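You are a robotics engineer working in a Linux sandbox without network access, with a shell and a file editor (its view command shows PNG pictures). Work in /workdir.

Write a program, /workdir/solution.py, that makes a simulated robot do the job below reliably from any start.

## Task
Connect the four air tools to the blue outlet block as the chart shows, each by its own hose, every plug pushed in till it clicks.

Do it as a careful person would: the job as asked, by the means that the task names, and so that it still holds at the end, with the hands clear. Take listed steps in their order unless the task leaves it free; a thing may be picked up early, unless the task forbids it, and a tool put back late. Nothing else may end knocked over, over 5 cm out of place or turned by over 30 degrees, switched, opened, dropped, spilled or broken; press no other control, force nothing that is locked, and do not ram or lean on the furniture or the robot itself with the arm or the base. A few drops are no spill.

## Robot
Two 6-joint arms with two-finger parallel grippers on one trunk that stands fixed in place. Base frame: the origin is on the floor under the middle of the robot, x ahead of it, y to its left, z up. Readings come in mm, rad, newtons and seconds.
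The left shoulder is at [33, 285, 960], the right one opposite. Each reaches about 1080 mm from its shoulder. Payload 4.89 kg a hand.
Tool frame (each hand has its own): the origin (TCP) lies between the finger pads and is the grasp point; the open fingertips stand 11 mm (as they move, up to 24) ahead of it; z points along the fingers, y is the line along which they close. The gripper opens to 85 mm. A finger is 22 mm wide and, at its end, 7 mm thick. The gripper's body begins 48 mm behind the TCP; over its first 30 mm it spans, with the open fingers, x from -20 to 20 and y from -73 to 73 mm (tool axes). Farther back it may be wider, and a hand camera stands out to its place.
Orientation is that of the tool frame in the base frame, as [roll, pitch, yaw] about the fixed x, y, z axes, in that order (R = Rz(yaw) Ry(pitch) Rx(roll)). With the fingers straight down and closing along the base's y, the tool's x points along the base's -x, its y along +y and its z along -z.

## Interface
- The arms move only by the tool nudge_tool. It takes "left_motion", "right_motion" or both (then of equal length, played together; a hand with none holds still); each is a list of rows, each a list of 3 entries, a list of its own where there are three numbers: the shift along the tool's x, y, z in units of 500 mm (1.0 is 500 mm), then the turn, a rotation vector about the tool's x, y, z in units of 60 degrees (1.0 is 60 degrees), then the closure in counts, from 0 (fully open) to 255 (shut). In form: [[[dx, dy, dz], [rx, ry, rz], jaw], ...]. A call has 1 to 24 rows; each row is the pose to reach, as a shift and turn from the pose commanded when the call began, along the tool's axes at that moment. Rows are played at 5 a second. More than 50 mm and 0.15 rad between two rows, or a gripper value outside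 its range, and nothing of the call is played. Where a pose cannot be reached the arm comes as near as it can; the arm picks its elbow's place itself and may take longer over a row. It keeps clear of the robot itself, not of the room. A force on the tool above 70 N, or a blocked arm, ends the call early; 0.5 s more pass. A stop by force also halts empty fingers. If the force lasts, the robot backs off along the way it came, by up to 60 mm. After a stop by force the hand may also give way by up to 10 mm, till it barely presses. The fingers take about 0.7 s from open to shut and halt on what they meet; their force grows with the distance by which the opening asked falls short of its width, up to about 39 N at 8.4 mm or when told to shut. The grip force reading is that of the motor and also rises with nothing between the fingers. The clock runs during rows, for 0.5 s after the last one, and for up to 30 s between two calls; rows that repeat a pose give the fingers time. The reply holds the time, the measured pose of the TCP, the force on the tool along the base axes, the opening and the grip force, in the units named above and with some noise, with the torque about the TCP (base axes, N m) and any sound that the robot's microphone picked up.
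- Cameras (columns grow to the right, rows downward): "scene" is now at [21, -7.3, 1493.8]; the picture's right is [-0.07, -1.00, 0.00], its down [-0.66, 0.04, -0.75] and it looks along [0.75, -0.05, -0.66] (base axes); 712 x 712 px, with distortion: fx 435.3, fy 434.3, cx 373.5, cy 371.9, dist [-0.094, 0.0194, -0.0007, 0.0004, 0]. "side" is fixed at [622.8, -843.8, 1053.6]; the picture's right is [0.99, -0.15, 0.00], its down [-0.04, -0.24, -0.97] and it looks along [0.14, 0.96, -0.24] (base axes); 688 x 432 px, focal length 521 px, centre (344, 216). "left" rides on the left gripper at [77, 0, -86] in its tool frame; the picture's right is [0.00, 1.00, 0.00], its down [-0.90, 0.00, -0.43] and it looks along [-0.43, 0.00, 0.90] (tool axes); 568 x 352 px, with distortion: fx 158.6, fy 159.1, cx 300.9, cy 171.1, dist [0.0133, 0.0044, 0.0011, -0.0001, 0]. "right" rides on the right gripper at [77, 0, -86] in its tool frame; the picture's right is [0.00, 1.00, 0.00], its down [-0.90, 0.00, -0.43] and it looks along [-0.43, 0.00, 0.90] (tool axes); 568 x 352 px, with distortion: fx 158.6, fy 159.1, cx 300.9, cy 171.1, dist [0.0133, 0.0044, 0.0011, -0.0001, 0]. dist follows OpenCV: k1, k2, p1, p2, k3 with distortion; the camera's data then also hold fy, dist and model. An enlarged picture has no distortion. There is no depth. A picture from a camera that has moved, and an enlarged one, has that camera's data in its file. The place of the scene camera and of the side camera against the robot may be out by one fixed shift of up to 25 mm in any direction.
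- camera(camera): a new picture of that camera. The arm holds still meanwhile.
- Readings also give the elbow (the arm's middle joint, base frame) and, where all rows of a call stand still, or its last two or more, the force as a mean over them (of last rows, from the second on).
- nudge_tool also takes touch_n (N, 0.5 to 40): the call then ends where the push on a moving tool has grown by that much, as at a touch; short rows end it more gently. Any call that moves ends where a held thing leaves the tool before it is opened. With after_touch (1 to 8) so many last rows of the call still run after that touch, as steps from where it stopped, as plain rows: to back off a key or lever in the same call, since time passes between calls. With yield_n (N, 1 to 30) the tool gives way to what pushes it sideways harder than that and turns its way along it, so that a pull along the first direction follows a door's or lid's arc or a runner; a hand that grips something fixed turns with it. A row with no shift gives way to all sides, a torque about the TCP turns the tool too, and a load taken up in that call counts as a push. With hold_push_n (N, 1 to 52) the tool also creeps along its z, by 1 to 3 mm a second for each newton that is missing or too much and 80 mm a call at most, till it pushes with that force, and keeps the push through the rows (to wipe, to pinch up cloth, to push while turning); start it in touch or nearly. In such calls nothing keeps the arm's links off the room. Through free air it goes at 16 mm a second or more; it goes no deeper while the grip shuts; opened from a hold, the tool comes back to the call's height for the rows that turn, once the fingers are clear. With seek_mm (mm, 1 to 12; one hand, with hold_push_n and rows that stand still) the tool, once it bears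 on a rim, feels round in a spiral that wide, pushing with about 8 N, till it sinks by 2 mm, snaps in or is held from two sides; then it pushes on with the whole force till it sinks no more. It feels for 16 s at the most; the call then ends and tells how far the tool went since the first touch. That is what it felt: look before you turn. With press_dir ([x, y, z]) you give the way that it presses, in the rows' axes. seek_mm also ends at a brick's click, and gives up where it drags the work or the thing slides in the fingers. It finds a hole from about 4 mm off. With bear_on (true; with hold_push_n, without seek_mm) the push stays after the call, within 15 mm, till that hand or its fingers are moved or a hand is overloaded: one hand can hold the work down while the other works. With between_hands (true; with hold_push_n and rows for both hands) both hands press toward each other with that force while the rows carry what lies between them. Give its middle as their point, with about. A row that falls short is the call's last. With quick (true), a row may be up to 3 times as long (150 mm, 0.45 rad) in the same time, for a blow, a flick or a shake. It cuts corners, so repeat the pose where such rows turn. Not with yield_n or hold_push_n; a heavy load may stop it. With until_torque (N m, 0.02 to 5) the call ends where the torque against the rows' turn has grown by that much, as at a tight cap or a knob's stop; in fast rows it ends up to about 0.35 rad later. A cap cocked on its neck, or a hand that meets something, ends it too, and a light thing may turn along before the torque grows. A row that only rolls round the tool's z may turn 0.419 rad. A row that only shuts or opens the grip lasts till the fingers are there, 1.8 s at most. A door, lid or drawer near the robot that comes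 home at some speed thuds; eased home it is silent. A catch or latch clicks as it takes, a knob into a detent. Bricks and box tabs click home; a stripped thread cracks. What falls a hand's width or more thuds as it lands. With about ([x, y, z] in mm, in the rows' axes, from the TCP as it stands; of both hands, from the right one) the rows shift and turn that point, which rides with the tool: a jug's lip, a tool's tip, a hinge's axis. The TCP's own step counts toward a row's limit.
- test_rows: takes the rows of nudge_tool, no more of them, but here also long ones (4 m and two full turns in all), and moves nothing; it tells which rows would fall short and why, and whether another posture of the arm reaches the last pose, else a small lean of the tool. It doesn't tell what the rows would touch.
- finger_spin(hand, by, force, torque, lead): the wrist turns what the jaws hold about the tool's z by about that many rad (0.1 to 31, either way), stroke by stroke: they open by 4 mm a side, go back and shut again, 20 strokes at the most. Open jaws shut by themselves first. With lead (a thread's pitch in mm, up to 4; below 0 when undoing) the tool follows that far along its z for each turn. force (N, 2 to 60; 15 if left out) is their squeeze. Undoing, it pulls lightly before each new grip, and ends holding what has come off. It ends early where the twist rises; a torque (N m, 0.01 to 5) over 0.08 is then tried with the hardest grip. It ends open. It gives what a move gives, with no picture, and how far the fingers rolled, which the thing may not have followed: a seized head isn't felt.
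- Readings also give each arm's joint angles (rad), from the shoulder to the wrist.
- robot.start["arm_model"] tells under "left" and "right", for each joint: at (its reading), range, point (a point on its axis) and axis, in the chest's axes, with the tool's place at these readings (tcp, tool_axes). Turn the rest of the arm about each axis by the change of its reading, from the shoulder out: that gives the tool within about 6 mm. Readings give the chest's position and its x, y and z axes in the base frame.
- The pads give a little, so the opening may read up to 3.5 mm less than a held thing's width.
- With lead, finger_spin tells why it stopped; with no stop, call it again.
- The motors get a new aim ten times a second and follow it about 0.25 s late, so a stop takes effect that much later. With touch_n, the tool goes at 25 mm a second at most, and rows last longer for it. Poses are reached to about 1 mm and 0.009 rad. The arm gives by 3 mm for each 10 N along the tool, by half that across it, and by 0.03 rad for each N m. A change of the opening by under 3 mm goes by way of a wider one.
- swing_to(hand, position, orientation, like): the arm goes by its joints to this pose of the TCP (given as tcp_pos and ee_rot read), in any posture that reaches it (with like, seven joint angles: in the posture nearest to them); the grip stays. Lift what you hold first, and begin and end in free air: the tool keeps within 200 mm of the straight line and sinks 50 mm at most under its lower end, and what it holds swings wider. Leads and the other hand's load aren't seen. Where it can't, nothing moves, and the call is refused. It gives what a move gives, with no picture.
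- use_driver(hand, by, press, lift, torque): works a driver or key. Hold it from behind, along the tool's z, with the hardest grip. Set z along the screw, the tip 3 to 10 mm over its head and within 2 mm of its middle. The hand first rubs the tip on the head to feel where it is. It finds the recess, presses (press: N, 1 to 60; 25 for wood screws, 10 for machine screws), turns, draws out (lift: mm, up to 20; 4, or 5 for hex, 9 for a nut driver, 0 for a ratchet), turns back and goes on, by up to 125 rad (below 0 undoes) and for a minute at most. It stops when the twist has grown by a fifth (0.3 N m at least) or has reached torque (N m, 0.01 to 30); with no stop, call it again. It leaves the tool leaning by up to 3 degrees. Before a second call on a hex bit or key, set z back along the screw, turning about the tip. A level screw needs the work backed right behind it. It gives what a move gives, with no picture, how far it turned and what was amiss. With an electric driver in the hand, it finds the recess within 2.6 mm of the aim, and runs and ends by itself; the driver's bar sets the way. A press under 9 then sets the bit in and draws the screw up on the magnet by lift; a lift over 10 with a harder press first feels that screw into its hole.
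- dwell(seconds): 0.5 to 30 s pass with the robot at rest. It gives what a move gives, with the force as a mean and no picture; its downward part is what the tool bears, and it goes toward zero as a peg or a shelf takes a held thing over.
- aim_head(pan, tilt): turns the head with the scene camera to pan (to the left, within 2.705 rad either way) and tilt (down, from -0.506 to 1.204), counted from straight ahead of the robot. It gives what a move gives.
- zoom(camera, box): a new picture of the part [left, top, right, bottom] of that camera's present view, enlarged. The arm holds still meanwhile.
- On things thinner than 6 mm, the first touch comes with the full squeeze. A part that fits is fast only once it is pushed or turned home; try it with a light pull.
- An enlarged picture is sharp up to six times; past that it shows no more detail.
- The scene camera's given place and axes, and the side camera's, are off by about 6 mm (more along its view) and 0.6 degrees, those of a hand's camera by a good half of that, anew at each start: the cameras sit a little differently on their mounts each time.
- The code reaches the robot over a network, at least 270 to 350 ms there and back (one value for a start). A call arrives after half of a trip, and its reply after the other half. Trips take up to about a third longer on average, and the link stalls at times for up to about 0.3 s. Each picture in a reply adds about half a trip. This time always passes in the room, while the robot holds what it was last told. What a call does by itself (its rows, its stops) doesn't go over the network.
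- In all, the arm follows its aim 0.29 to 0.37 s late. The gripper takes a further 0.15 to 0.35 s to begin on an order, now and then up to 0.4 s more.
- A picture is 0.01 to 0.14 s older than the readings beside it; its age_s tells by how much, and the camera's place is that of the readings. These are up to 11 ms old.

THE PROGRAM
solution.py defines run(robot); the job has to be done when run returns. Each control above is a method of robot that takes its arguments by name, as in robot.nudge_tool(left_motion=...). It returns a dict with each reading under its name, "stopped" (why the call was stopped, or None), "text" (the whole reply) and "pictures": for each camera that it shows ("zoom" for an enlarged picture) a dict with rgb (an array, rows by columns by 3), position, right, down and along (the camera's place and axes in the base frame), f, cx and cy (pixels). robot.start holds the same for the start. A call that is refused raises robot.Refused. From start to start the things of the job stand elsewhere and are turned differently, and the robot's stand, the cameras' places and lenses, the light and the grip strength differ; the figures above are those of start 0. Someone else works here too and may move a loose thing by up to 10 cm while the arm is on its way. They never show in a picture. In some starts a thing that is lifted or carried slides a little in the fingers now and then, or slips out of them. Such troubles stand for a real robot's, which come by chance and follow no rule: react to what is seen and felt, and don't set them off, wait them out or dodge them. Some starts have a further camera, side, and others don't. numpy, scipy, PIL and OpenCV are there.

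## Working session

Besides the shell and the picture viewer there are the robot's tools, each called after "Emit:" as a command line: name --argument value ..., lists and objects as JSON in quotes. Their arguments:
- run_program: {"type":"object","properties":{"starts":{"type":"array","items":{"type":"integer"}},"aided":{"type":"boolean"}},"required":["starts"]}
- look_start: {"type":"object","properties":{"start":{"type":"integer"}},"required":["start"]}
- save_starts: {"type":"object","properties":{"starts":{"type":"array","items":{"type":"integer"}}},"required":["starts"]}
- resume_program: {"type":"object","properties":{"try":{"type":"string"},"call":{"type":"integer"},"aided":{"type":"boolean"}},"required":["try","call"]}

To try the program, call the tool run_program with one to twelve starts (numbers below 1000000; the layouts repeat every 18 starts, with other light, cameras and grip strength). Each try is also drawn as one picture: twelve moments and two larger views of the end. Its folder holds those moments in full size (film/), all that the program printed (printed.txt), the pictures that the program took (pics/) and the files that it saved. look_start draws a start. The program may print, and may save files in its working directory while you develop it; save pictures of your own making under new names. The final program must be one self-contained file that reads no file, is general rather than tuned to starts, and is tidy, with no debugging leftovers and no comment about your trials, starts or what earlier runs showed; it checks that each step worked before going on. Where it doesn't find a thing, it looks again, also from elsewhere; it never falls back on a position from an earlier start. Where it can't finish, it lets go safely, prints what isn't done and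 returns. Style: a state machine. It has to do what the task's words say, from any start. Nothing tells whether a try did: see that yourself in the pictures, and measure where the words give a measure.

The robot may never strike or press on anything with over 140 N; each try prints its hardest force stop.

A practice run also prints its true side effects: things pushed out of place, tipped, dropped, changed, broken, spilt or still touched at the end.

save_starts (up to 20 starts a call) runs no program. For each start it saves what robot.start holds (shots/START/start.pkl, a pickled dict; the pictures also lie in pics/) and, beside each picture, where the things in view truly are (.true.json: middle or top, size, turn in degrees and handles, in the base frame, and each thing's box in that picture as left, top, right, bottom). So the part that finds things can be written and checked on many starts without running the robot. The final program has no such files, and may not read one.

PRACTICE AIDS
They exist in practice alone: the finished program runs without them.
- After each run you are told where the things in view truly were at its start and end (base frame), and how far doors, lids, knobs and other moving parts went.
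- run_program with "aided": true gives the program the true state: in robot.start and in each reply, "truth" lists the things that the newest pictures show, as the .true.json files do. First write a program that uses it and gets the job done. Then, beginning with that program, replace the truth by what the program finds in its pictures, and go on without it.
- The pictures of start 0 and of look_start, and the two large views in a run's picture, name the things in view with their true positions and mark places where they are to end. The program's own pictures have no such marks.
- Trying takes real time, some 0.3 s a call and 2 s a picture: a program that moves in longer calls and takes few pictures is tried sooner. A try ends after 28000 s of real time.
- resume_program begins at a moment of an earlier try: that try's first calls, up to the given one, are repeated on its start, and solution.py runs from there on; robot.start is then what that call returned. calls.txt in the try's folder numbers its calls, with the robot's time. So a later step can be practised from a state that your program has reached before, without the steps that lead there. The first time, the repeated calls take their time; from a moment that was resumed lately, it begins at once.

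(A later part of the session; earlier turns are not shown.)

```bash
cd /workdir; cat src/10_head.py src/20_view.py src/30_row.py src/40_chart.py
```

```text
"""Connect four air tools to the outlet block, each by its own hose, as the chart shows.

The program is a state machine (class Job).  It finds the row of couplers, reads the
chart and the labels, and calibrates the hand cameras on the couplers' holes.  Then it
repeats: survey the hoses, pick one plug, carry it, push it in till it snaps, try it
with a light pull.  A plug that the fingers cannot get at is first drawn to a free place.

Lengths are in mm, angles in rad, forces in N, all in the base frame unless said otherwise.
"""
import functools
import itertools
import math
from collections import Counter
from dataclasses import dataclass, replace

import cv2
import numpy as np
from scipy.optimize import least_squares, linear_sum_assignment
from scipy.spatial import cKDTree
from scipy.spatial.transform import Rotation

UP = np.array([0.0, 0.0, 1.0])
SIDE = {"left": 1, "right": -1}
HUE = {"red": 1.0, "yellow": 56.0, "green": 141.0, "blue": 225.0}
VIVID = {"red": 0.42, "yellow": 0.5, "green": 0.32, "blue": 0.43}
BRASS_HUE = 42.0

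# The row of couplers: their places along it, from left to right, and their size.
COUPLER_OFFSETS = np.array([225.5, 160.5, 75.0, 25.0, -25.0, -75.0, -160.5, -225.5])
OUTLETS, TOOLS = [2, 3, 4, 5], [0, 1, 6, 7]
COUPLER_HEIGHT, HOLE_WIDTH = 44.0, 8.0
# The part of the bench that things may lie on: how far it goes before the holes, and to either side.
BENCH_FRONT, BENCH_SIDE = 235.0, 430.0
# Where loose plugs are sought: how far ahead of the holes, how high over the bench, and at which pitches.
ON_BENCH = np.arange(-BENCH_FRONT - 10, 110, 3.0), [7, 14, 23, 34], [0.0]
OVER_EDGE = np.arange(-BENCH_FRONT - 110, -BENCH_FRONT, 4.0), np.arange(-280, 15, 5.0), [-0.5, -0.9, -1.3]

# A hose and its plugs.  A plug's centre is where its coloured boot meets its hexagon.
HOSE_LENGTH, HOSE_RADIUS = 440.0, 3.0
PLUG_RADIUS, NOSE_AHEAD, SHOULDER_AHEAD = 7.0, 22.0, 12.0
CONE_BEHIND, BOOT_BEHIND = 13.0, 21.0
TRACE_STEP = 8.0
# How far a hose's free plug can lie from the spot before the coupler that it is in.
TAUT_CHORD = 405.0

# The gripper: its openings, and its half widths (the gap aside) at some heights over the tips.
TIP_AHEAD = 24.0
FULL_GAP, CATCH_GAP, WIDE_GAP, PLUG_GAP, HOSE_GAP = 85.0, 45.0, 30.0, 21.0, 14.0
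PROFILE_HEIGHT = [0.0, 7.0, 8.0, 38.0, 44.0, 50.0, 82.0]
PROFILE_X = [11.0, 11.0, 11.0, 11.0, 16.0, 17.0, 21.0]
PROFILE_Y = [7.0, 7.0, 13.5, 13.5, 26.5, 35.0, 61.0]
# Grips on a plug, the best first: how far behind its centre, the hand's lean (degrees), and how far
# the fingertips stay short of the bench.  Only the firm ones will do for pushing it in.
FIRM_GRIPS = [(7, 0, 0), (7, 15, 0), (7, -15, 0), (12, 0, 0), (7, 0, 3.5), (12, 15, 0), (12, -15, 0), (12, 0, 3.5)]
LIGHT_GRIPS = [(behind, lean, short) for lean, short in ((0, 0), (15, 0), (-15, 0), (0, 3.5), (0, 7), (22, 0), (-22, 0),
                                                        (15, 3.5), (-15, 3.5), (30, 0), (-30, 0))
               for behind in (0, 7, 14, -7)]

# The arms: a wrist's links, the longest useful stretch of upper arm and forearm, and N per mm of give.
WRIST_BEHIND, WRIST_ASIDE, WRIST_LINK = 242.0, 134.0, 100.0
STRETCH, ROLL_LIMIT, STIFFNESS = 796.0, 2.85, 3.3
TILTS = np.radians([0.0, 6.0, 12.0])

# Heights over the bench for a carried plug and an empty hand; a nose's distance from its hole before the push.
CARRY_HEIGHT, TRAVEL_HEIGHT, STAND_OFF = 72.0, 125.0, 14.0
# The pull at which a hose counts as caught; it is well below what draws a plug out of its coupler.
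SNAG_PULL = 6.0
# The pull on an open hand that shows a hose still clinging to a finger.
CLINGING_PULL = 2.5
# The sharpest bend (rad per mm, see Planner.kink) that a connected hose is drawn into.
SHARPEST_KINK = 0.026
# The measure of hooking (see Planner.hooking) from which on a plug is first drawn out from under the other hoses.
TRAPPED = 1.1


def heading_vector(yaw, pitch=0.0):
    """Unit vectors of these headings and rises."""
    yaw, pitch = np.broadcast_arrays(yaw, pitch)
    return np.stack([np.cos(yaw) * np.cos(pitch), np.sin(yaw) * np.cos(pitch), np.sin(pitch)], -1)


def corners(*spans):
    """The corners of a box, as one array for each coordinate."""
    return np.array(list(itertools.product(*spans)), float).T


def unit(vector):
    return vector / (np.linalg.norm(vector, axis=-1, keepdims=True) + 1e-12)


def wrap(angle, middle=0.0):
    """The same angle, within half a turn of middle."""
    return (angle - middle + math.pi) % (2 * math.pi) - math.pi + middle


# ---------------------------------------------------------------------------------------
# Pictures
# ---------------------------------------------------------------------------------------

@dataclass
class View:
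    """A picture with its camera."""

    rgb: np.ndarray
    origin: np.ndarray
    axes: np.ndarray
    focal: np.ndarray
    centre: np.ndarray
    dist: np.ndarray

    @classmethod
    def of(cls, picture):
        return cls(np.asarray(picture["rgb"]), np.array(picture["position"], float),
                   np.array([picture["right"], picture["down"], picture["along"]], float),
                   np.array([picture["f"], picture.get("fy", picture["f"])], float),
                   np.array([picture["cx"], picture["cy"]], float) - 0.5,
                   np.array(picture.get("dist", np.zeros(5)), float))

    def remounted(self, mount):
        """The view with the camera shifted by mount[:3] and turned by mount[3:], in its own axes."""
        return replace(self, origin=self.origin + mount[:3] @ self.axes,
                       axes=Rotation.from_rotvec(mount[3:]).as_matrix() @ self.axes)

    def upright(self):
        """The view turned by half a turn, if it stands on its head."""
        if self.axes[1, 2] < 0:
            return self
        return replace(self, rgb=self.rgb[::-1, ::-1].copy(), axes=self.axes * [[-1], [-1], [1]],
                       centre=self.size - 1 - self.centre)

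    @property
    def size(self):
        return np.array(self.rgb.shape[1::-1])

    def scale(self, points):
        """Pixels per mm at these points."""
        return self.focal[0] / np.maximum((points - self.origin) @ self.axes[2], 1.0)

    def project(self, points):
        local = (np.asarray(points) - self.origin) @ self.axes.T
        flat = local[..., :2] / np.maximum(local[..., 2:], 1.0)
        if self.dist.any():
            radius2 = np.minimum((flat ** 2).sum(-1, keepdims=True), 5.0)
            flat = flat * (1 + self.dist[0] * radius2 + self.dist[1] * radius2 ** 2)
        return self.centre + self.focal * flat

    def shows(self, point, margin=8):
        pixel = self.project(point)
        return bool((pixel > margin).all() and (pixel < self.size - margin).all())

    def rays(self, pixels):
        flat = (np.asarray(pixels, float).reshape(-1, 1, 2) - self.centre) / self.focal
        flat = cv2.undistortPoints(flat, np.eye(3), self.dist)[:, 0]
        return unit(np.column_stack([flat, np.ones(len(flat))]) @ self.axes)

    def on_plane(self, pixels, point, normal=UP):
        """Where the rays of these pixels meet a plane."""
        rays = self.rays(pixels)
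        return self.origin + rays * ((point - self.origin) @ normal / (rays @ normal))[:, None]

    def sample(self, image, points, outside=0.0):
        """The values of a map of this picture at points in space."""
        pixels = self.project(points).astype(np.float32)
        flat = pixels.reshape(-1, 2)
        padded = np.resize(flat, (-(-len(flat) // 256), 256, 2))
        values = cv2.remap(image, padded, None, cv2.INTER_LINEAR, borderValue=float(outside))
        return values.ravel()[:len(flat)].reshape(pixels.shape[:-1])


def blur(image, sigma):
    return cv2.GaussianBlur(image.astype(np.float32), (0, 0), sigma)


def ramp(value, low, high):
    return np.clip((value - low) / (high - low), 0.0, 1.0)


class Colours:
    """Hue, colourfulness and brightness of a picture, balanced on its grey parts.  Colours darker than dim count less."""

    def __init__(self, rgb, dim=0.4):
        image = blur(rgb, 0.6)
        pixels = image[::3, ::3].reshape(-1, 3)
        white = np.full(3, 128.0)
        for tolerance in (0.4, 0.15):
            balanced = pixels * white.mean() / white
            top = balanced.max(1)
            grey = (top - balanced.min(1) < tolerance * top) & (top > 0.4 * np.percentile(top, 85))
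            if grey.sum() > 50:
                white = np.median(pixels[grey], 0) + 1.0
        red, green, blue = np.moveaxis(image / white, -1, 0).astype(np.float32)
        warm, lush = red - (green + blue) / 2, (green - blue) * math.sqrt(0.75)
        self.hue = np.degrees(np.arctan2(lush, warm))
        self.light = np.maximum(red, np.maximum(green, blue))
        self.vivid = np.hypot(warm, lush) / (self.light + dim)

    def near(self, hue, width):
        """1 where the hue is within width of the given one, fading out beyond."""
        return ramp(np.abs((self.hue - hue + 180) % 360 - 180), 1.5 * width, width)

    def share(self, colour):
        """How much of each pixel has the colour of this hose."""
        width = 9.0 if colour == "yellow" else 15.0
        return (ramp(self.vivid / VIVID[colour], 0.15, 0.95) * self.near(HUE[colour], width)).astype(np.float32)


def find_holes(view):
    """The pixel and width of each dark round hole in a brass face."""
    colours = Colours(view.rgb)
    brass = ((colours.vivid > 0.17) & (colours.near(BRASS_HUE, 18.0) > 0.5)).astype(np.uint8)
    red = blur(view.rgb[..., 0], 0.6)
    holes = []
    bright = cv2.morphologyEx(red, cv2.MORPH_CLOSE, np.ones((41, 41), np.uint8))
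    for face in (brass, brass & (red > 0.6 * bright)):
        outlines, nesting = cv2.findContours(face, cv2.RETR_CCOMP, cv2.CHAIN_APPROX_NONE)
        for outline, links in zip(outlines, nesting[0] if outlines else []):
            if links[3] < 0 or len(outline) < 16:
                continue
            middle, axes, _ = ellipse = cv2.fitEllipse(outline)
            inner, ring = np.zeros((2,) + face.shape, np.uint8)
            cv2.ellipse(inner, (middle, (0.6 * axes[0], 0.6 * axes[1]), ellipse[2]), 1, -1)
            cv2.ellipse(ring, (middle, (1.4 * axes[0], 1.4 * axes[1]), ellipse[2]), 1, 2)
            if (cv2.contourArea(outline) > 0.92 * math.pi * axes[0] * axes[1] / 4
                    and min(axes) > 0.35 * max(axes) and inner.any() and ring.any()
                    and np.median(red[inner > 0]) < 0.8 * np.median(red[ring > 0])
                    and all(math.dist(middle, other[:2]) > width / 2 for *other, width in holes)):
                holes.append((*middle, max(axes)))
    return np.array(holes).reshape(-1, 3)


# ---------------------------------------------------------------------------------------
# The row of couplers
# ---------------------------------------------------------------------------------------

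@dataclass
class Row:
    """The couplers: middle of the row of holes, and the heading in which plugs go in."""

    middle: np.ndarray
    yaw: float
    offsets: np.ndarray

    @property
    def bench(self):
        return self.middle[2] - COUPLER_HEIGHT

    @property
    def axes(self):
        return np.array([heading_vector(self.yaw), heading_vector(self.yaw + math.pi / 2), UP])

    @property
    def holes(self):
        return self.middle + np.outer(self.offsets, self.axes[1])

    def point(self, ahead, left, height):
        """From the row's own frame (ahead of the holes, to the left, over the bench)."""
        local = np.stack(np.broadcast_arrays(ahead, left, height), -1)
        return self.middle + (local - COUPLER_HEIGHT * UP) @ self.axes

    def local(self, points):
        return (points - self.middle) @ self.axes.T + COUPLER_HEIGHT * UP

    def inset(self, points):
        """How far these points are from the bench's edges; below 0 beyond them."""
        local = self.local(points)
        return np.minimum(local[..., 0] + BENCH_FRONT, BENCH_SIDE - np.abs(local[..., 1]))

    def boxes(self):
        """The block, the holders and the couplers, as spans in the row's own frame."""
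        boxes = [((21, 64), (-109, 109), (0, 77)), ((11, 70), (-124, 124), (0, 5))]
        for index, left in enumerate(self.offsets):
            boxes.append(((0, 22 if index in OUTLETS else 44), (left - 10, left + 10), (33, 53)))
            if index in TOOLS:
                boxes.append(((10, 80), (left - 30, left + 30), (0, 27)))
                boxes.append(((41, 66), (left - 26, left + 26), (0, 63)))
        return boxes

    def solid(self):
        """Points that fill those boxes."""
        grids = [np.meshgrid(*[np.linspace(low, high, 2 + int((high - low) / 6)) for low, high in box])
                 for box in self.boxes()]
        return np.concatenate([self.point(*grid).reshape(-1, 3) for grid in grids])


def block_candidates(view):
    """Pixel boxes of the broad blue things in a wide picture, those with most brass on them first."""
    colours = Colours(view.rgb)
    blue = ((colours.near(HUE["blue"] + 2, 10.0) > 0.5) & (colours.vivid > 0.12)).astype(np.uint8)
    blue = cv2.morphologyEx(blue, cv2.MORPH_CLOSE, np.ones((3, 13), np.uint8))
    blue = cv2.morphologyEx(blue, cv2.MORPH_OPEN, np.ones((11, 11), np.uint8))
    count, labels, stats, _ = cv2.connectedComponentsWithStats(blue)
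    brass = np.bincount(labels.ravel(), (colours.near(BRASS_HUE, 15.0) * colours.vivid).ravel(), count)
    ranked = sorted(range(1, count), key=lambda k: -brass[k])
    return [np.array([left, top, left + width, top + height], float) for left, top, width, height, _ in stats[ranked[:4]]]


def row_from_outlets(view):
    """The row, from four evenly spaced holes in a picture of the block; None if they aren't there."""
    holes = find_holes(view)
    best, least = None, 0.4
    for four in itertools.combinations(holes[np.argsort(holes[:, 0])][:9], 4):
        pixels = np.array(four)[:, :2]
        span = COUPLER_OFFSETS[OUTLETS[0]] - COUPLER_OFFSETS[OUTLETS[-1]]
        scale = math.dist(pixels[0], pixels[-1]) / span
        if abs(np.median(np.array(four)[:, 2]) / scale - HOLE_WIDTH) > 2.5:
            continue
        ray = view.rays(pixels.mean(0))[0]
        guess = view.origin + ray * view.focal[0] / scale / (ray @ view.axes[2])
        fit = least_squares(lambda x: (view.project(Row(x[:3], x[3], COUPLER_OFFSETS).holes[OUTLETS])
                                       - pixels).ravel() / scale, [*guess, 0.0], x_scale=[1, 1, 1, 0.01])
        if np.abs(fit.fun).max() < least + 0.4:
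            best, least = Row(fit.x[:3], fit.x[3], COUPLER_OFFSETS), np.abs(fit.fun).max() - 0.4
    return best


def match_holes(row, views):
    """Sightings (hand, view, coupler, pixel) of the holes in the hands' views; the row may be well off."""
    found = [(hand, view, find_holes(view)) for hand, view in views]

    def misses(view, holes, shifts):
        """For each shift, each found hole's distance (mm) from each coupler."""
        points = row.holes + shifts[:, None]
        scale = view.scale(points)[:, None]
        apart = np.linalg.norm(view.project(points)[:, None] - holes[:, None, :2], axis=-1) / scale
        return np.where(np.abs(holes[:, None, 2] / scale / HOLE_WIDTH - 1.2) < 0.5, apart, np.inf)

    shifts = corners(*[np.arange(-42, 43, 6)] * 3).T
    shift = shifts[[sum(np.minimum(misses(view, holes, shifts).min(-1), 16).sum(-1) for _, view, holes in found).argmin()]]
    return [(hand, view, int(apart.argmin()), hole[:2]) for hand, view, holes in found
            for hole, apart in zip(holes, misses(view, holes, shift)[0]) if apart.min() < 16]


def adjust(row, sightings):
    """Fit the row and each hand camera's mount to sightings (hand, view, coupler, pixel).

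    Returns the row, the mounts and each sighting's remaining error in mm.
    """
    def unpack(x):
        fitted = Row(row.middle + x[:3], row.yaw + x[3] / 200, COUPLER_OFFSETS + x[4:12])
        return fitted, {hand: x[k:k + 6] / [1, 1, 1, 200, 200, 200] for hand, k in zip(SIDE, (12, 18))}

    def errors(x):
        fitted, mounts = unpack(x)
        holes = fitted.holes
        return np.array([(view.remounted(mounts[hand]).project(holes[index]) - pixel) / view.scale(holes[index])
                         for hand, view, index, pixel in sightings])

    spread = np.r_[[50.0] * 3, 20.0, [0.5] * 8, [5.0] * 3, [2.0] * 3, [5.0] * 3, [2.0] * 3]
    x = np.zeros(24)
    for softness in (20.0, 2.0):
        x = least_squares(lambda x: np.r_[errors(x).ravel() / 0.15, x / spread], x,
                          loss="soft_l1", f_scale=softness).x
    return *unpack(x), np.linalg.norm(errors(x), axis=1)


# ---------------------------------------------------------------------------------------
# The chart and the labels
# ---------------------------------------------------------------------------------------

def chart_bars(view):
    """The chart's coloured bars from the top down, as (colour, left pixel, right pixel); or None."""
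    colours, choices = Colours(view.rgb), []
    for colour in HUE:
        mask = (colours.share(colour) > 0.45).astype(np.uint8)
        bars = []
        for outline in cv2.findContours(mask, cv2.RETR_EXTERNAL, cv2.CHAIN_APPROX_NONE)[0]:
            middle, sides, angle = cv2.minAreaRect(outline)
            length, width = max(sides), min(sides)
            if length > 30 and 6 * width < length < 30 * width and cv2.contourArea(outline) > 0.6 * length * width:
                turn = math.radians(angle if sides[0] > sides[1] else angle + 90)
                half = heading_vector(turn)[:2] * math.copysign(length / 2, math.cos(turn))
                bars.append((colour, middle - half, middle + half))
        choices.append(bars)

    def unevenness(bars):
        ends = np.array([bar[1:] for bar in bars])
        return np.abs(np.diff(ends, 2, axis=0)).max() / math.dist(*ends[0])

    stacks = [sorted(bars, key=lambda bar: bar[1][1]) for bars in itertools.product(*choices)]
    return min((bars for bars in stacks if unevenness(bars) < 0.1), key=unevenness, default=None)


def word_shape(patch):
    """The dark lettering of a patch of plain ground, cut out and brought to one size; or None."""
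    if min(patch.shape) < 8:
        return None
    ground, ink = np.percentile(patch, [85, 3])
    lettering = ramp(patch, ground, ink - 1e-3)
    rows = np.flatnonzero(lettering.mean(1) > 0.5 * np.percentile(lettering.mean(1), 85))
    if ink > 0.7 * ground or len(rows) < 5:
        return None
    lettering = lettering[rows[0]:rows[-1] + 1]
    columns = np.flatnonzero(lettering.max(0) > 0.55)
    if len(columns) < 10:
        return None
    shape = blur(cv2.resize(lettering[:, columns[0]:columns[-1] + 1], (96, 16), interpolation=cv2.INTER_AREA), 0.9)
    return (shape - shape.mean()) / shape.std()


def biggest_patch(grey, mask, margin):
    """The part of grey within the biggest blob of mask, less a margin in parts of its height."""
    count, _, stats, _ = cv2.connectedComponentsWithStats(mask.astype(np.uint8))
    if count < 2:
        return grey[:0]
    left, top, width, height, _ = max(stats[1:], key=lambda stat: stat[2] * stat[3])
    edge = round(margin * height)
    return grey[top + edge:top + height - edge, left + edge // 2 + 1:left + width - edge // 2 - 1]


def chart_words(view, bars):
    """For each bar, the shapes of the words in the frames at its left and right ends."""
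    grid = np.array([[(0, line), (1, line)] for line in range(len(bars))], float).reshape(-1, 2)
    to_pixels = cv2.findHomography(grid, np.array([bar[1:] for bar in bars]).reshape(-1, 2))[0]
    grey = view.rgb.astype(np.float32).mean(-1)
    words = []
    for line in range(len(bars)):
        words.append([])
        for low, high in ((-0.7, 0.04), (0.96, 1.95)):
            mesh = np.dstack(np.meshgrid(np.arange(low, high, 0.004), line + np.arange(-0.5, 0.5, 0.0125)))
            strip = cv2.remap(grey, cv2.perspectiveTransform(mesh, to_pixels).astype(np.float32), None, cv2.INTER_CUBIC)
            paper = cv2.morphologyEx(strip, cv2.MORPH_CLOSE, np.ones((25, 25), np.uint8))
            inside = np.pad(strip > 0.84 * paper, 1, constant_values=True).astype(np.uint8)
            cv2.floodFill(inside, None, (0, 0), 0)
            words[-1].append(word_shape(biggest_patch(strip, inside[1:-1, 1:-1], 0.1)))
    return words


def label_word(view, row, coupler):
    """The shape of the word on the white label on top of a coupler's block or holder."""
    near, far, height, half = (19, 62, 77, 24.5) if coupler in OUTLETS else (34, 74, 61, 31)
    left, ahead = np.meshgrid(row.offsets[coupler] + np.arange(half, -half, -0.25), np.arange(far, near, -0.3))
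    strip = view.sample(view.rgb.min(-1).astype(np.float32), row.point(ahead, left, height))
    white = strip > 0.8 * np.percentile(strip, 93)
    return word_shape(biggest_patch(strip, cv2.morphologyEx(white.astype(np.uint8), cv2.MORPH_OPEN, np.ones((3, 3))), 0.1))


def word_distance(one, other):
    """How unlike two words look, when their letters may differ in width."""
    cost = ((one.T[:, None] - other.T[None]) ** 2).mean(-1)
    total = np.full((len(cost) + 2,) * 2, np.inf)
    total[1, 1] = 0.0
    for i, line in enumerate(cost, start=2):
        before = cost[max(i - 3, 0)]
        total[i, 2:] = 2 * line + np.minimum.reduce([total[i - 1, 1:-1], total[i - 1, :-2] + np.roll(line, 1),
                                                     total[i - 2, 1:-1] + before])
    return total[-1, -1] / len(cost) / 2


def pair_words(on_chart, on_labels):
    """For each word of the chart the number of its label; None unless one pairing is clearly the best."""
    if any(word is None for word in [*on_chart, *on_labels]):
        return None
    cost = np.array([[word_distance(word, label) for label in on_labels] for word in on_chart])
    lines = np.arange(len(cost))
    best, second = sorted(itertools.permutations(lines), key=lambda order: cost[lines, order].sum())[:2]
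    clear = cost[lines, second].sum() - cost[lines, best].sum() > 0.03
    return best if clear and cost[lines, best].max() < 0.7 else None


def read_connections(chart_view, label_views, row):
    """For each hose colour its two couplers, the left one first; None if something can't be read."""
    bars = chart_bars(chart_view)
    if bars is None:
        return None
    words = chart_words(chart_view, bars)
    couplers = []
    for end, group in enumerate((OUTLETS, TOOLS)):
        labels = [label_word(label_views[k], row, k) for k in group]
        order = pair_words([pair[end] for pair in words], labels)
        if order is None:
            return None
        couplers.append([group[k] for k in order])
    return {bar[0]: sorted(pair) for bar, *pair in zip(bars, *couplers)}
```

```bash
cd /workdir; cat src/50_hoses.py
```

```text
# ---------------------------------------------------------------------------------------
# Hoses and plugs
# ---------------------------------------------------------------------------------------

@dataclass
class Plug:
    """A plug's centre, the way its nose points, and how well the pictures bear that out (0 to 1)."""

    centre: np.ndarray
    yaw: float
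    pitch: float = 0.0
    quality: float = 0.0

    @property
    def axis(self):
        return heading_vector(self.yaw, self.pitch)

    @property
    def seen(self):
        return self.quality > 0.4

    def trail(self):
        """The first points of its hose's line."""
        return self.centre - np.outer(TRACE_STEP * np.arange(4), self.axis)

    def points(self):
        return self.centre + np.outer(np.linspace(-CONE_BEHIND, SHOULDER_AHEAD + 3, 8), self.axis)


@dataclass
class Hose:
    """A hose's middle line, from plugs[0] to plugs[1], and the coupler that each nose is in, if any."""

    colour: str
    line: np.ndarray
    plugs: list
    seats: list

    def from_end(self, end):
        """The same hose, with that end first."""
        return Hose(self.colour, self.line[::-1], self.plugs[::-1], self.seats[::-1]) if end else self

    @property
    def whole(self):
        return all(plug.seen for plug in self.plugs)


class Sight:
    """A view, with where the hoses' colours are in it."""

    def __init__(self, view, dim=0.4):
        self.view = view
        self.colours = Colours(view.rgb, dim)
        self.share = {colour: self.colours.share(colour) for colour in HUE}

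    def clues(self, colour, row):
        """Two maps for a hose: how thick its colour lies, and odds that are above 0 on it and 0 where it may hide."""
        def grown(mask, width):
            return cv2.dilate(mask.astype(np.uint8), np.ones((width, width), np.uint8)) > 0

        fixtures = np.zeros(self.view.rgb.shape[:2], np.uint8)
        for box in row.boxes():
            outline = cv2.convexHull(self.view.project(row.point(*corners(*box))).round().astype(np.int32))
            cv2.fillConvexPoly(fixtures, outline, 1)
        share, scale = self.share[colour], self.view.scale(row.point(-100, 0, 0))
        if colour == "blue":  # The block is blue too, but darker.
            share = np.where(grown(fixtures, 5), share * ramp(self.colours.light, 0.65, 0.9), share)
        kernel = np.ones((2 * round(15 * scale) + 1,) * 2)
        broad = grown(cv2.morphologyEx((share > 0.3).astype(np.uint8), cv2.MORPH_OPEN, kernel), 7)
        others = sum(self.share[other] for other in HUE if other != colour)
        hidden = np.where(fixtures, -0.7, np.where(grown(others > 0.4, 3), 0.0, -1.2))
        odds = np.maximum(-1.2 + 1.9 * ramp(blur(share, 1.0), 0.0, 0.8) ** 0.6, hidden)
        return blur(share * ~broad, 4 * scale), np.where(broad, 0.0, odds).astype(np.float32)


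def boot_contrast(sights, colour, centres, yaws, pitches):
    """For plugs in these poses near one place, how well the boot fills this colour's outline (0 to 1)."""
    along = np.tile([-1.5, -4.0, -6.5, -9.0, -11.5, -15.0, -17.0, -19.0, -24.0], 2)[:, None]
    flank_side = np.repeat([1, -1], len(along) // 2)[:, None]
    radius = np.interp(-along, [CONE_BEHIND, BOOT_BEHIND], [PLUG_RADIUS, HOSE_RADIUS])
    round_rim = np.linspace(0.6, math.pi - 0.6, 7)[:, None]
    place, centre, axis = centres.mean(0), centres[:, None], heading_vector(yaws, pitches)[:, None]
    contrasts = []
    for sight in sights:
        view, scale = sight.view, sight.view.scale(place)
        if view.shows(place):
            share, soft = blur(sight.share[colour], max(0.5, 0.8 * scale)), max(1.3, 1.3 / scale)
            side = np.cross(axis, unit(centre - view.origin))
            sine, side = np.maximum(np.linalg.norm(side, axis=-1, keepdims=True), 0.4), unit(side)
            flank = centre + along * axis + radius * flank_side * side
            rim = centre + PLUG_RADIUS * (np.cos(round_rim) * side + np.sin(round_rim) * np.cross(axis, side))
            contrasts.append(sum(
                weight * (view.sample(share, edge - soft * outward) - view.sample(share, edge + soft * outward)).mean(1)
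                for edge, outward, weight in ((flank, flank_side * side, 0.65), (rim, axis / sine, 0.35))))
    return np.mean(contrasts, axis=0) if contrasts else np.zeros(len(centres))


def fit_plug(sights, colour, guess, spread, floor):
    """The plug near guess that suits the views best, found by drawing ever closer samples.

    spread is how far off the guess may be: along the plug, sideways, upward, in yaw and in pitch.
    """
    frame = np.array([heading_vector(guess.yaw), heading_vector(guess.yaw + math.pi / 2), UP])

    def poses(offsets):
        return guess.centre + offsets[..., :3] @ frame, guess.yaw + offsets[..., 3], guess.pitch + offsets[..., 4]

    random = np.random.default_rng(0)
    middle, cover = np.zeros(5), np.diag(np.square(spread))
    for count in (1200, 500, 300, 250, 250, 250, 250):
        offsets = random.multivariate_normal(middle, cover, count)
        offsets[:, 2] = np.maximum(offsets[:, 2], floor + PLUG_RADIUS - guess.centre[2])
        merit = boot_contrast(sights, colour, *poses(offsets)) - 0.008 * np.square(offsets / spread).sum(1)
        best = offsets[np.argsort(-merit)[:25]]
        middle, cover = best.mean(0), 1.3 * np.cov(best.T) + np.diag(np.square(spread)) / 2500
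    return Plug(*poses(middle), float(boot_contrast(sights, colour, *poses(middle[None]))[0]))


def plug_in_coupler(sights, row, colour, coupler):
    """The plug of this colour whose nose is in a coupler, or None."""
    home = Plug(row.point(-SHOULDER_AHEAD - 4, row.offsets[coupler], COUPLER_HEIGHT), row.yaw)
    plug = fit_plug(sights, colour, home, [6.0, 0.8, 0.8, 0.04, 0.06], row.bench)
    nose = plug.centre + NOSE_AHEAD * plug.axis - row.holes[coupler]
    return plug if plug.seen and nose @ row.axes[0] > -4 and np.abs(row.axes[1:] @ nose).max() < 5 else None


def loose_plugs(sights, thick, row, colour, taken, zone):
    """The plugs of this colour in a zone apart from those taken, the surest first.  They are sought where it lies thickest."""
    ahead, heights, pitches = zone
    spots = row.point(*np.meshgrid(ahead, np.arange(-520, 520, 3.0), heights)).reshape(-1, 3)
    values = np.array([sight.view.sample(image, spots, np.nan) for sight, image in zip(sights, thick)])
    promise = np.nansum(values, axis=0) / np.maximum(np.isfinite(values).sum(0), 2)
    angles, floor, plugs = corners(np.arange(0, 2 * math.pi, 0.2), pitches), row.bench + heights[0] - PLUG_RADIUS, []
    for plug in taken:
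        promise[np.linalg.norm(spots - plug.centre + 10 * plug.axis, axis=1) < 40] = 0.0
    while len(plugs) < 6 and promise.max() > 0.35 and len(taken) + sum(plug.quality > 0.55 for plug in plugs) < 2:
        spot = spots[promise.argmax()]
        centres = spot + 8 * heading_vector(*angles)
        best = boot_contrast(sights, colour, centres, *angles).argmax()
        plugs.append(fit_plug(sights, colour, Plug(centres[best], *angles[:, best]), [4.0, 3.0, 4.0, 0.25, 0.12], floor))
        promise[np.linalg.norm((spots - spot) * [1, 1, 0.5], axis=1) < 22] = 0.0
    distinct = []
    for plug in sorted(plugs, key=lambda plug: -plug.quality):
        if (plug.seen and row.local(plug.centre)[0] > ahead[0] - 2
                and all(math.dist(plug.centre, other.centre) > 13 for other in taken + distinct)):
            distinct.append(plug)
    return distinct


def follow(support, plug, floor, goals):
    """The line from a plug along its hose that gathers most support (a beam search); it ends at any of the goals."""
    bends = np.array(list(itertools.product([-0.7, -0.4, -0.22, -0.1, 0, 0.1, 0.22, 0.4, 0.7], [-0.6, -0.2, 0, 0.2, 0.6])))
    best = plug.trail()
    lines, angles, scores, most = best[None], np.array([[plug.yaw + math.pi, -plug.pitch]]), np.zeros(1), 0.0
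    for _ in range(round((HOSE_LENGTH + BOOT_BEHIND) / TRACE_STEP) + 2):
        parent = np.repeat(np.arange(len(lines)), len(bends))
        last, bend = lines[parent, -1], np.tile(bends, (len(lines), 1))
        angles = angles[parent] + bend
        lowest = np.arcsin(np.clip((floor + HOSE_RADIUS - last[:, 2]) / TRACE_STEP, -1.0, 0.5))
        angles[:, 1] = np.clip(angles[:, 1], lowest, 1.5)
        tips = last + TRACE_STEP * heading_vector(*angles.T)
        scores = (scores[parent] + (support(tips) + support((tips + last) / 2)) / 2
                  - np.square(bend) @ [2.5, 3.0] - 0.002 * (tips[:, 2] - floor) - 0.5)
        order = np.argsort(-scores)[:2500]
        cells = np.round(tips[order] / 1.3).astype(np.int64) @ [1, 4000, 16000000]
        keep = order[np.sort(np.unique(cells, return_index=True)[1])[:200]]
        lines, angles = np.concatenate([lines[parent[keep]], tips[keep, None]], axis=1), angles[keep]
        doubled = np.linalg.norm(lines[:, :-3] - lines[:, -1:], axis=-1).min(1) < 7
        scores = scores[keep] - 3.0 * doubled
        leader = lines[scores.argmax()]
        if any(math.dist(leader[-1], goal) < 9 for goal in goals):
            return leader
        if scores.max() > most:
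            best, most = leader, scores.max()
        elif scores.max() < most - 15:
            break
    return best


def far_end(sights, row, colour, line):
    """The line and the plug at its end.  A hose that hangs over the edge is taken as going straight on."""
    over = np.flatnonzero(row.inset(line[8:]) < 0)
    line = line[:8 + over[0]] if len(over) else line
    step = line[-1] - line[-4]
    tip = Plug(line[-1], math.atan2(step[1], step[0]))
    if row.inset(tip.centre) > 20:
        return line, fit_plug(sights, colour, tip, [7.0, 3.0, 6.0, 0.3, 0.3], row.bench)
    missing = (HOSE_LENGTH + 2 * BOOT_BEHIND) / TRACE_STEP - len(line)
    line = np.vstack([line, tip.centre + np.outer(TRACE_STEP * np.arange(1, missing), tip.axis)])
    return line, replace(tip, centre=line[-1])


def joined(line, onward):
    """A line, cut where it comes nearest to another's first point, and led straight on into that other."""
    line = line[:max(np.linalg.norm(line - onward[0], axis=1).argmin() + 1, 4)]
    bridge = np.linspace(line[-1], onward[0], round(math.dist(line[-1], onward[0]) / TRACE_STEP) + 1)
    return np.vstack([line[:-1], bridge[:-1], onward])


def find_hose(sights, front_sights, row, colour, couplers):
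    """Find a hose's plugs and trace it from one to the other; None if neither is seen on the bench."""
    thick, odds = zip(*(sight.clues(colour, row) for sight in sights))

    def support(points):
        return sum(sight.view.sample(image, points) for sight, image in zip(sights, odds))

    ends = [(plug, coupler) for coupler in couplers if (plug := plug_in_coupler(sights, row, colour, coupler))]
    ends += [(plug, None) for plug in loose_plugs(sights, thick, row, colour, [plug for plug, _ in ends], ON_BENCH)]
    if not ends:
        return None
    plugs, seats = map(list, zip(*ends[:2]))
    line = follow(support, plugs[0], row.bench, [plug.centre - 4 * TRACE_STEP * plug.axis for plug in plugs[1:]])
    if len(plugs) == 2:
        back = follow(support, plugs[1], row.bench, line[len(line) // 3:])
        return Hose(colour, joined(line, back[::-1]), plugs, seats)
    line, plug = far_end(sights, row, colour, line)
    if front_sights and not plug.seen:
        thick = [sight.clues(colour, row)[0] for sight in front_sights]
        for plug in loose_plugs(front_sights, thick, row, colour, plugs, OVER_EDGE)[:1]:
            line = joined(line[:8 + np.count_nonzero(row.inset(line[8:]) > 0)], plug.trail()[::-1])
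    return Hose(colour, line, [plugs[0], plug], [*seats, None])
```

```bash
cd /workdir; sed -n 1,260p src/55_plan.py
```

```text
# ---------------------------------------------------------------------------------------
# Poses and grips
# ---------------------------------------------------------------------------------------

@dataclass
class Pose:
    """A place of the TCP.  The hand faces along yaw, its camera behind; its tips are tilted ahead and lean left."""

    tcp: np.ndarray
    yaw: float = 0.0
    tilt: float = 0.0
    lean: float = 0.0

    def axes(self):
        """The tool's x, y and z axes, as rows."""
        return Rotation.from_euler("ZXY", [self.yaw, self.lean, math.pi - self.tilt]).as_matrix().T

    @property
    def angles(self):
        return np.array([self.yaw, self.tilt, self.lean])

    def shifted(self, shift):
        return replace(self, tcp=self.tcp + shift)

    def at_height(self, z):
        return self.shifted((z - self.tcp[2]) * UP)

    def backed(self, distance):
        return self.shifted(-distance * self.axes[2])

    def toward(self, other, part):
        return Pose(self.tcp + part * (other.tcp - self.tcp), *(self.angles + part * (other.angles - self.angles)))


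@dataclass
class Hold:
    """How a plug or hose sits in a hand: its place in the tool frame, and the tilt at which it is level.

    Its nose points the way that the hand faces if sense is 1, and the other way if it is -1.
    """

    hand: str
    place: np.ndarray
    tilt: float
    sense: int = 1

    @classmethod
    def deepest(cls, hand, radius, ahead=0.0, tilt=0.0, lean=0.0):
        """The hold in which the shut fingers just reach what a thing of this radius lies on."""
        depth = TIP_AHEAD - (radius - (radius + PROFILE_Y[0]) * abs(math.sin(lean))) / math.cos(lean)
        offset = [ahead + depth * math.sin(tilt), 0.0, -depth * math.cos(tilt) - PROFILE_X[0] * math.sin(tilt)]
        return cls(hand, Pose(np.zeros(3), 0.0, tilt).axes @ offset, tilt)

    def pose_for(self, point, yaw, pitch=0.0, lean=0.0):
        """The hand's pose that has the held thing at this point."""
        yaw = wrap(yaw + math.acos(self.sense), -0.25 * SIDE[self.hand])
        pose = Pose(point, yaw, self.tilt + self.sense * pitch, lean)
        return pose.shifted(-self.place @ pose.axes)

    def plug_at(self, pose):
        return Plug(pose.tcp + self.place @ pose.axes, pose.yaw + math.acos(self.sense), self.sense * (pose.tilt - self.tilt))


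@dataclass
class Task:
    """A grip, come to with the fingers open by gap, for the sake of a hose's first plug and its coupler.

    A firm grip takes the plug to the coupler, a light one to a free place.  With a path, the hose is drawn along that.
    """

    hose: Hose
    coupler: int
    hold: Hold
    grip: Pose
    gap: float
    firm: bool = False
    path: list = None

    @property
    def on_plug(self):
        return self.gap > HOSE_GAP

    @property
    def in_mouth(self):
        """Whether the plug's nose is in the coupler already."""
        return self.hose.seats[0] is not None

    @property
    def hanging(self):
        """Whether the plug is caught where it hangs."""
        return self.hold.sense < 0


def balls(points, radius):
    return np.column_stack([points, np.full(len(points), radius)])


def hose_balls(hose, skip=range(0)):
    """A hose and its plugs as balls (x, y, z, radius), but for some numbers along its line."""
    line = np.repeat(hose.line, 2, axis=0)
    line = (line[1:] + line[:-1]) / 2
    parts = [balls(line[[k // 2 not in skip for k in range(len(line))]], HOSE_RADIUS)]
    parts += [balls(plug.points(), PLUG_RADIUS + 0.5)
              for plug, index in zip(hose.plugs, (0, len(hose.line) - 1)) if plug.seen and index not in skip]
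    return np.vstack(parts)


def clearance(pose, gap, obstacles):
    """The room between these balls and a gripper that comes along its fingers to this pose."""
    local, radius = (obstacles[:, :3] - pose.tcp) @ pose.axes.T, obstacles[:, 3]
    height = TIP_AHEAD - local[:, 2]
    x = np.abs(local[:, 0]) - np.interp(height, PROFILE_HEIGHT, PROFILE_X)
    y = np.abs(local[:, 1]) - np.interp(height, PROFILE_HEIGHT, PROFILE_Y) - gap / 2
    return (np.maximum(np.hypot(np.maximum(x, 0), np.maximum(y, 0)), -height) - radius).min(initial=100.0)


def within(obstacles, point, distance):
    return obstacles[np.linalg.norm(obstacles[:, :2] - point[:2], axis=1) < distance]


def settled(plug, bench):
    """The plug; level and on the bench, if the pictures say so as nearly as they can."""
    if plug.centre[2] < bench + PLUG_RADIUS + 4:
        return replace(plug, centre=np.r_[plug.centre[:2], bench + PLUG_RADIUS], pitch=0.0)
    return plug


def dragged(line, shifts):
    """For each shift of a line's last point, where the line then lies (seen from above).  Its last part is stiff."""
    points = np.repeat(line[None, :, :2], len(shifts), axis=0)
    stiff = max(len(line) - 11, 0)
    for _ in range(12):
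        points[:, stiff:] += shifts[:, None, :2] / 12
        for k in range(stiff - 1, -1, -1):
            points[:, k] = points[:, k + 1] + math.dist(*line[k:k + 2, :2]) * unit(points[:, k] - points[:, k + 1])
    return points


# ---------------------------------------------------------------------------------------
# Planning
# ---------------------------------------------------------------------------------------

class Planner:
    """Chooses what to do next with the hoses as they were last seen."""

    def __init__(self, row, shoulders, connections, hoses):
        self.row, self.shoulders, self.connections, self.hoses = row, shoulders, connections, hoses
        self.solid = balls(row.solid(), 3.0)

    def reaches(self, hand, pose):
        along = pose.axes[2]
        wrist = pose.tcp - WRIST_BEHIND * along - self.shoulders[hand]
        swing = math.atan2(wrist[1], wrist[0]) + SIDE[hand] * math.asin(WRIST_ASIDE / math.hypot(*wrist[:2]))
        outward = heading_vector(swing)
        arm = wrist - WRIST_LINK * unit(np.cross(along, heading_vector(swing + math.pi / 2)))
        return math.hypot(arm @ outward, arm[2]) < STRETCH and abs(pose.yaw - swing) < ROLL_LIMIT

    def others(self, hose):
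        return [other for other in self.hoses if other.colour != hose.colour]

    def rigid(self, hose):
        """What doesn't give way to the fingers: the fixtures, and the plugs in them but for this hose's first."""
        plugs = [plug for other in self.hoses for plug, seat in zip(other.plugs, other.seats)
                 if seat is not None and plug is not hose.plugs[0]]
        return np.vstack([self.solid, *(balls(plug.points() - back * plug.axis, PLUG_RADIUS + 1)
                                        for plug in plugs for back in (0, 16))])

    def limp(self, hose, skip):
        """What does give way: all the hoses, but for a stretch of this one."""
        return np.vstack([hose_balls(hose, skip), *map(hose_balls, self.others(hose))])

    def coupler_for(self, hose):
        """The coupler for a hose's first plug: the one it is in, the one still free, or the one on its side."""
        couplers = self.connections[hose.colour]
        if hose.seats[0] is not None:
            return hose.seats[0]
        if hose.seats[1] is not None:
            return next(k for k in couplers if k != hose.seats[1])
        first, last = self.row.local(hose.line[[0, -1]])[:, 1]
        return couplers[0] if first > last else couplers[1]

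    def hooking(self, hose, places, others):
        """How badly a hose gets hooked round connected ones that it runs under, if its first plug is carried from these places."""
        ahead, left, _ = self.row.local(places).T
        goal, far = self.row.offsets[self.coupler_for(hose)], self.row.local(hose.line[-1])[1]
        legs = [self.row.offsets[seat] for other in others for seat in other.seats if seat is not None]
        trouble = sum(np.interp(abs(goal - leg), [0, 100, 150, 190, 250], [0.0, 0.35, 0.7, 1.3, 1.6])
                      * ((left - leg) * (goal - leg) < 0) * ((left - leg) * (far - leg) < 0) for leg in legs)
        return trouble * np.interp(ahead, [-160, -115], [0.55, 1.0]) * (1.0 if hose.seats[1] is None else 1.2)

    def trapped(self, hose):
        return self.hooking(hose, hose.line[0], self.others(hose)) >= TRAPPED

    # Getting hold of a plug ------------------------------------------------------------

    def reaching_holds(self, plug, behind, lean=0.0, coupler=None):
        """The holds and poses in which one hand reaches this plug and that coupler, the handiest first."""
        left = plug.centre[1] + self.row.holes[coupler][1] if coupler is not None else plug.centre[1]
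        for tilt, hand in itertools.product(TILTS, sorted(SIDE, key=lambda hand: -SIDE[hand] * left)):
            hold = Hold.deepest(hand, PLUG_RADIUS, behind, tilt, lean)
            poses = [hold.pose_for(plug.centre, plug.yaw, plug.pitch, lean)]
            if coupler is not None:
                poses.append(hold.pose_for(self.row.holes[coupler], self.row.yaw))
            if all(self.reaches(hand, pose) and self.reaches(hand, pose.backed(70)) for pose in poses):
                yield hold, poses[0]

    def plug_task(self, hose, plug, rigid, limp, kinds=(True, False)):
        """The best task in which the fingers get at a hose's first plug, lying like this among these things; or None."""
        coupler = self.coupler_for(hose)
        rigid, limp = within(rigid, plug.centre, 130), within(limp, plug.centre, 90)
        for firm in kinds:
            for behind, lean, short in FIRM_GRIPS if firm else LIGHT_GRIPS:
                lean = math.radians(lean)
                upright = Hold.deepest("left", PLUG_RADIUS, behind, 0.0, lean).pose_for(plug.centre, plug.yaw, plug.pitch, lean)
                if clearance(upright.backed(short), PLUG_GAP, limp) > 0.5:
                    for hold, grip in self.reaching_holds(plug, behind, lean, coupler if firm else None):
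                        if clearance(grip, PLUG_GAP, rigid) > 1:
                            return Task(hose, coupler, hold, grip, PLUG_GAP, firm)
                        break
        return None

    def taking_task(self, hose):
        """The task that takes a hose's first plug where it lies, or pushes it home if it is in its coupler; or None."""
        plug = hose.plugs[0]
        if hose.seats[0] is not None:
            holds = self.reaching_holds(replace(plug, yaw=self.row.yaw, pitch=0.0), FIRM_GRIPS[0][0])
            return next((Task(hose, hose.seats[0], hold, grip, WIDE_GAP, True) for hold, grip in holds), None)
        if plug.seen and self.row.local(plug.centre)[0] < -BENCH_FRONT - 12:
            return self.catching_task(hose)
        if not plug.seen or abs(plug.pitch) > 0.6:
            return None
        return self.plug_task(hose, settled(plug, self.row.bench), self.rigid(hose), self.limp(hose, range(20)))

    def catching_task(self, hose):
        """The task that takes a hose's first plug where it hangs before the bench, from the robot's side."""
        plug = hose.plugs[0]
        hand = "left" if plug.centre[1] + 5 * (self.row.holes[self.coupler_for(hose), 1] - hose.line[-1, 1]) > 0 else "right"
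        hold = Hold(hand, np.array([4.0, 0.0, 10.0]), 0.0, sense=-1)
        back = self.row.yaw + math.pi
        yaw = back + math.cos(plug.pitch) * np.clip(wrap(plug.yaw - back), -0.9, 0.9)
        return Task(hose, self.coupler_for(hose), hold, hold.pose_for(plug.centre, yaw, max(plug.pitch, -1.2)), CATCH_GAP)

    def shoving_task(self, hose):
        """The task that takes a hose's first plug though other hoses have to give way to the fingers; or None."""
        plug = hose.plugs[0]
        if plug.quality < 0.25 or abs(plug.pitch) > 0.6 or self.row.inset(plug.centre) < 0:
            return None
        return self.plug_task(hose, settled(plug, self.row.bench), self.rigid(hose), self.solid[:0], (False,))

    def widest_gap(self, hose, pose):
        """How far the fingers can open at this pose."""
        rigid = within(self.rigid(hose), pose.tcp, 150)
        return next((gap for gap in (FULL_GAP, 65.0, 45.0) if clearance(pose, gap, rigid) > 1), WIDE_GAP)

    def way_out(self, task, grip, z):
        """The poses that draw a gripped plug out from under other things and bring it to z, in front of the couplers."""
        if task.hanging:
            return [grip.backed(20), replace(grip.backed(50).at_height(z), tilt=0.0)]
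        heading, way, rigid = heading_vector(grip.yaw), [grip], self.rigid(task.hose)
```

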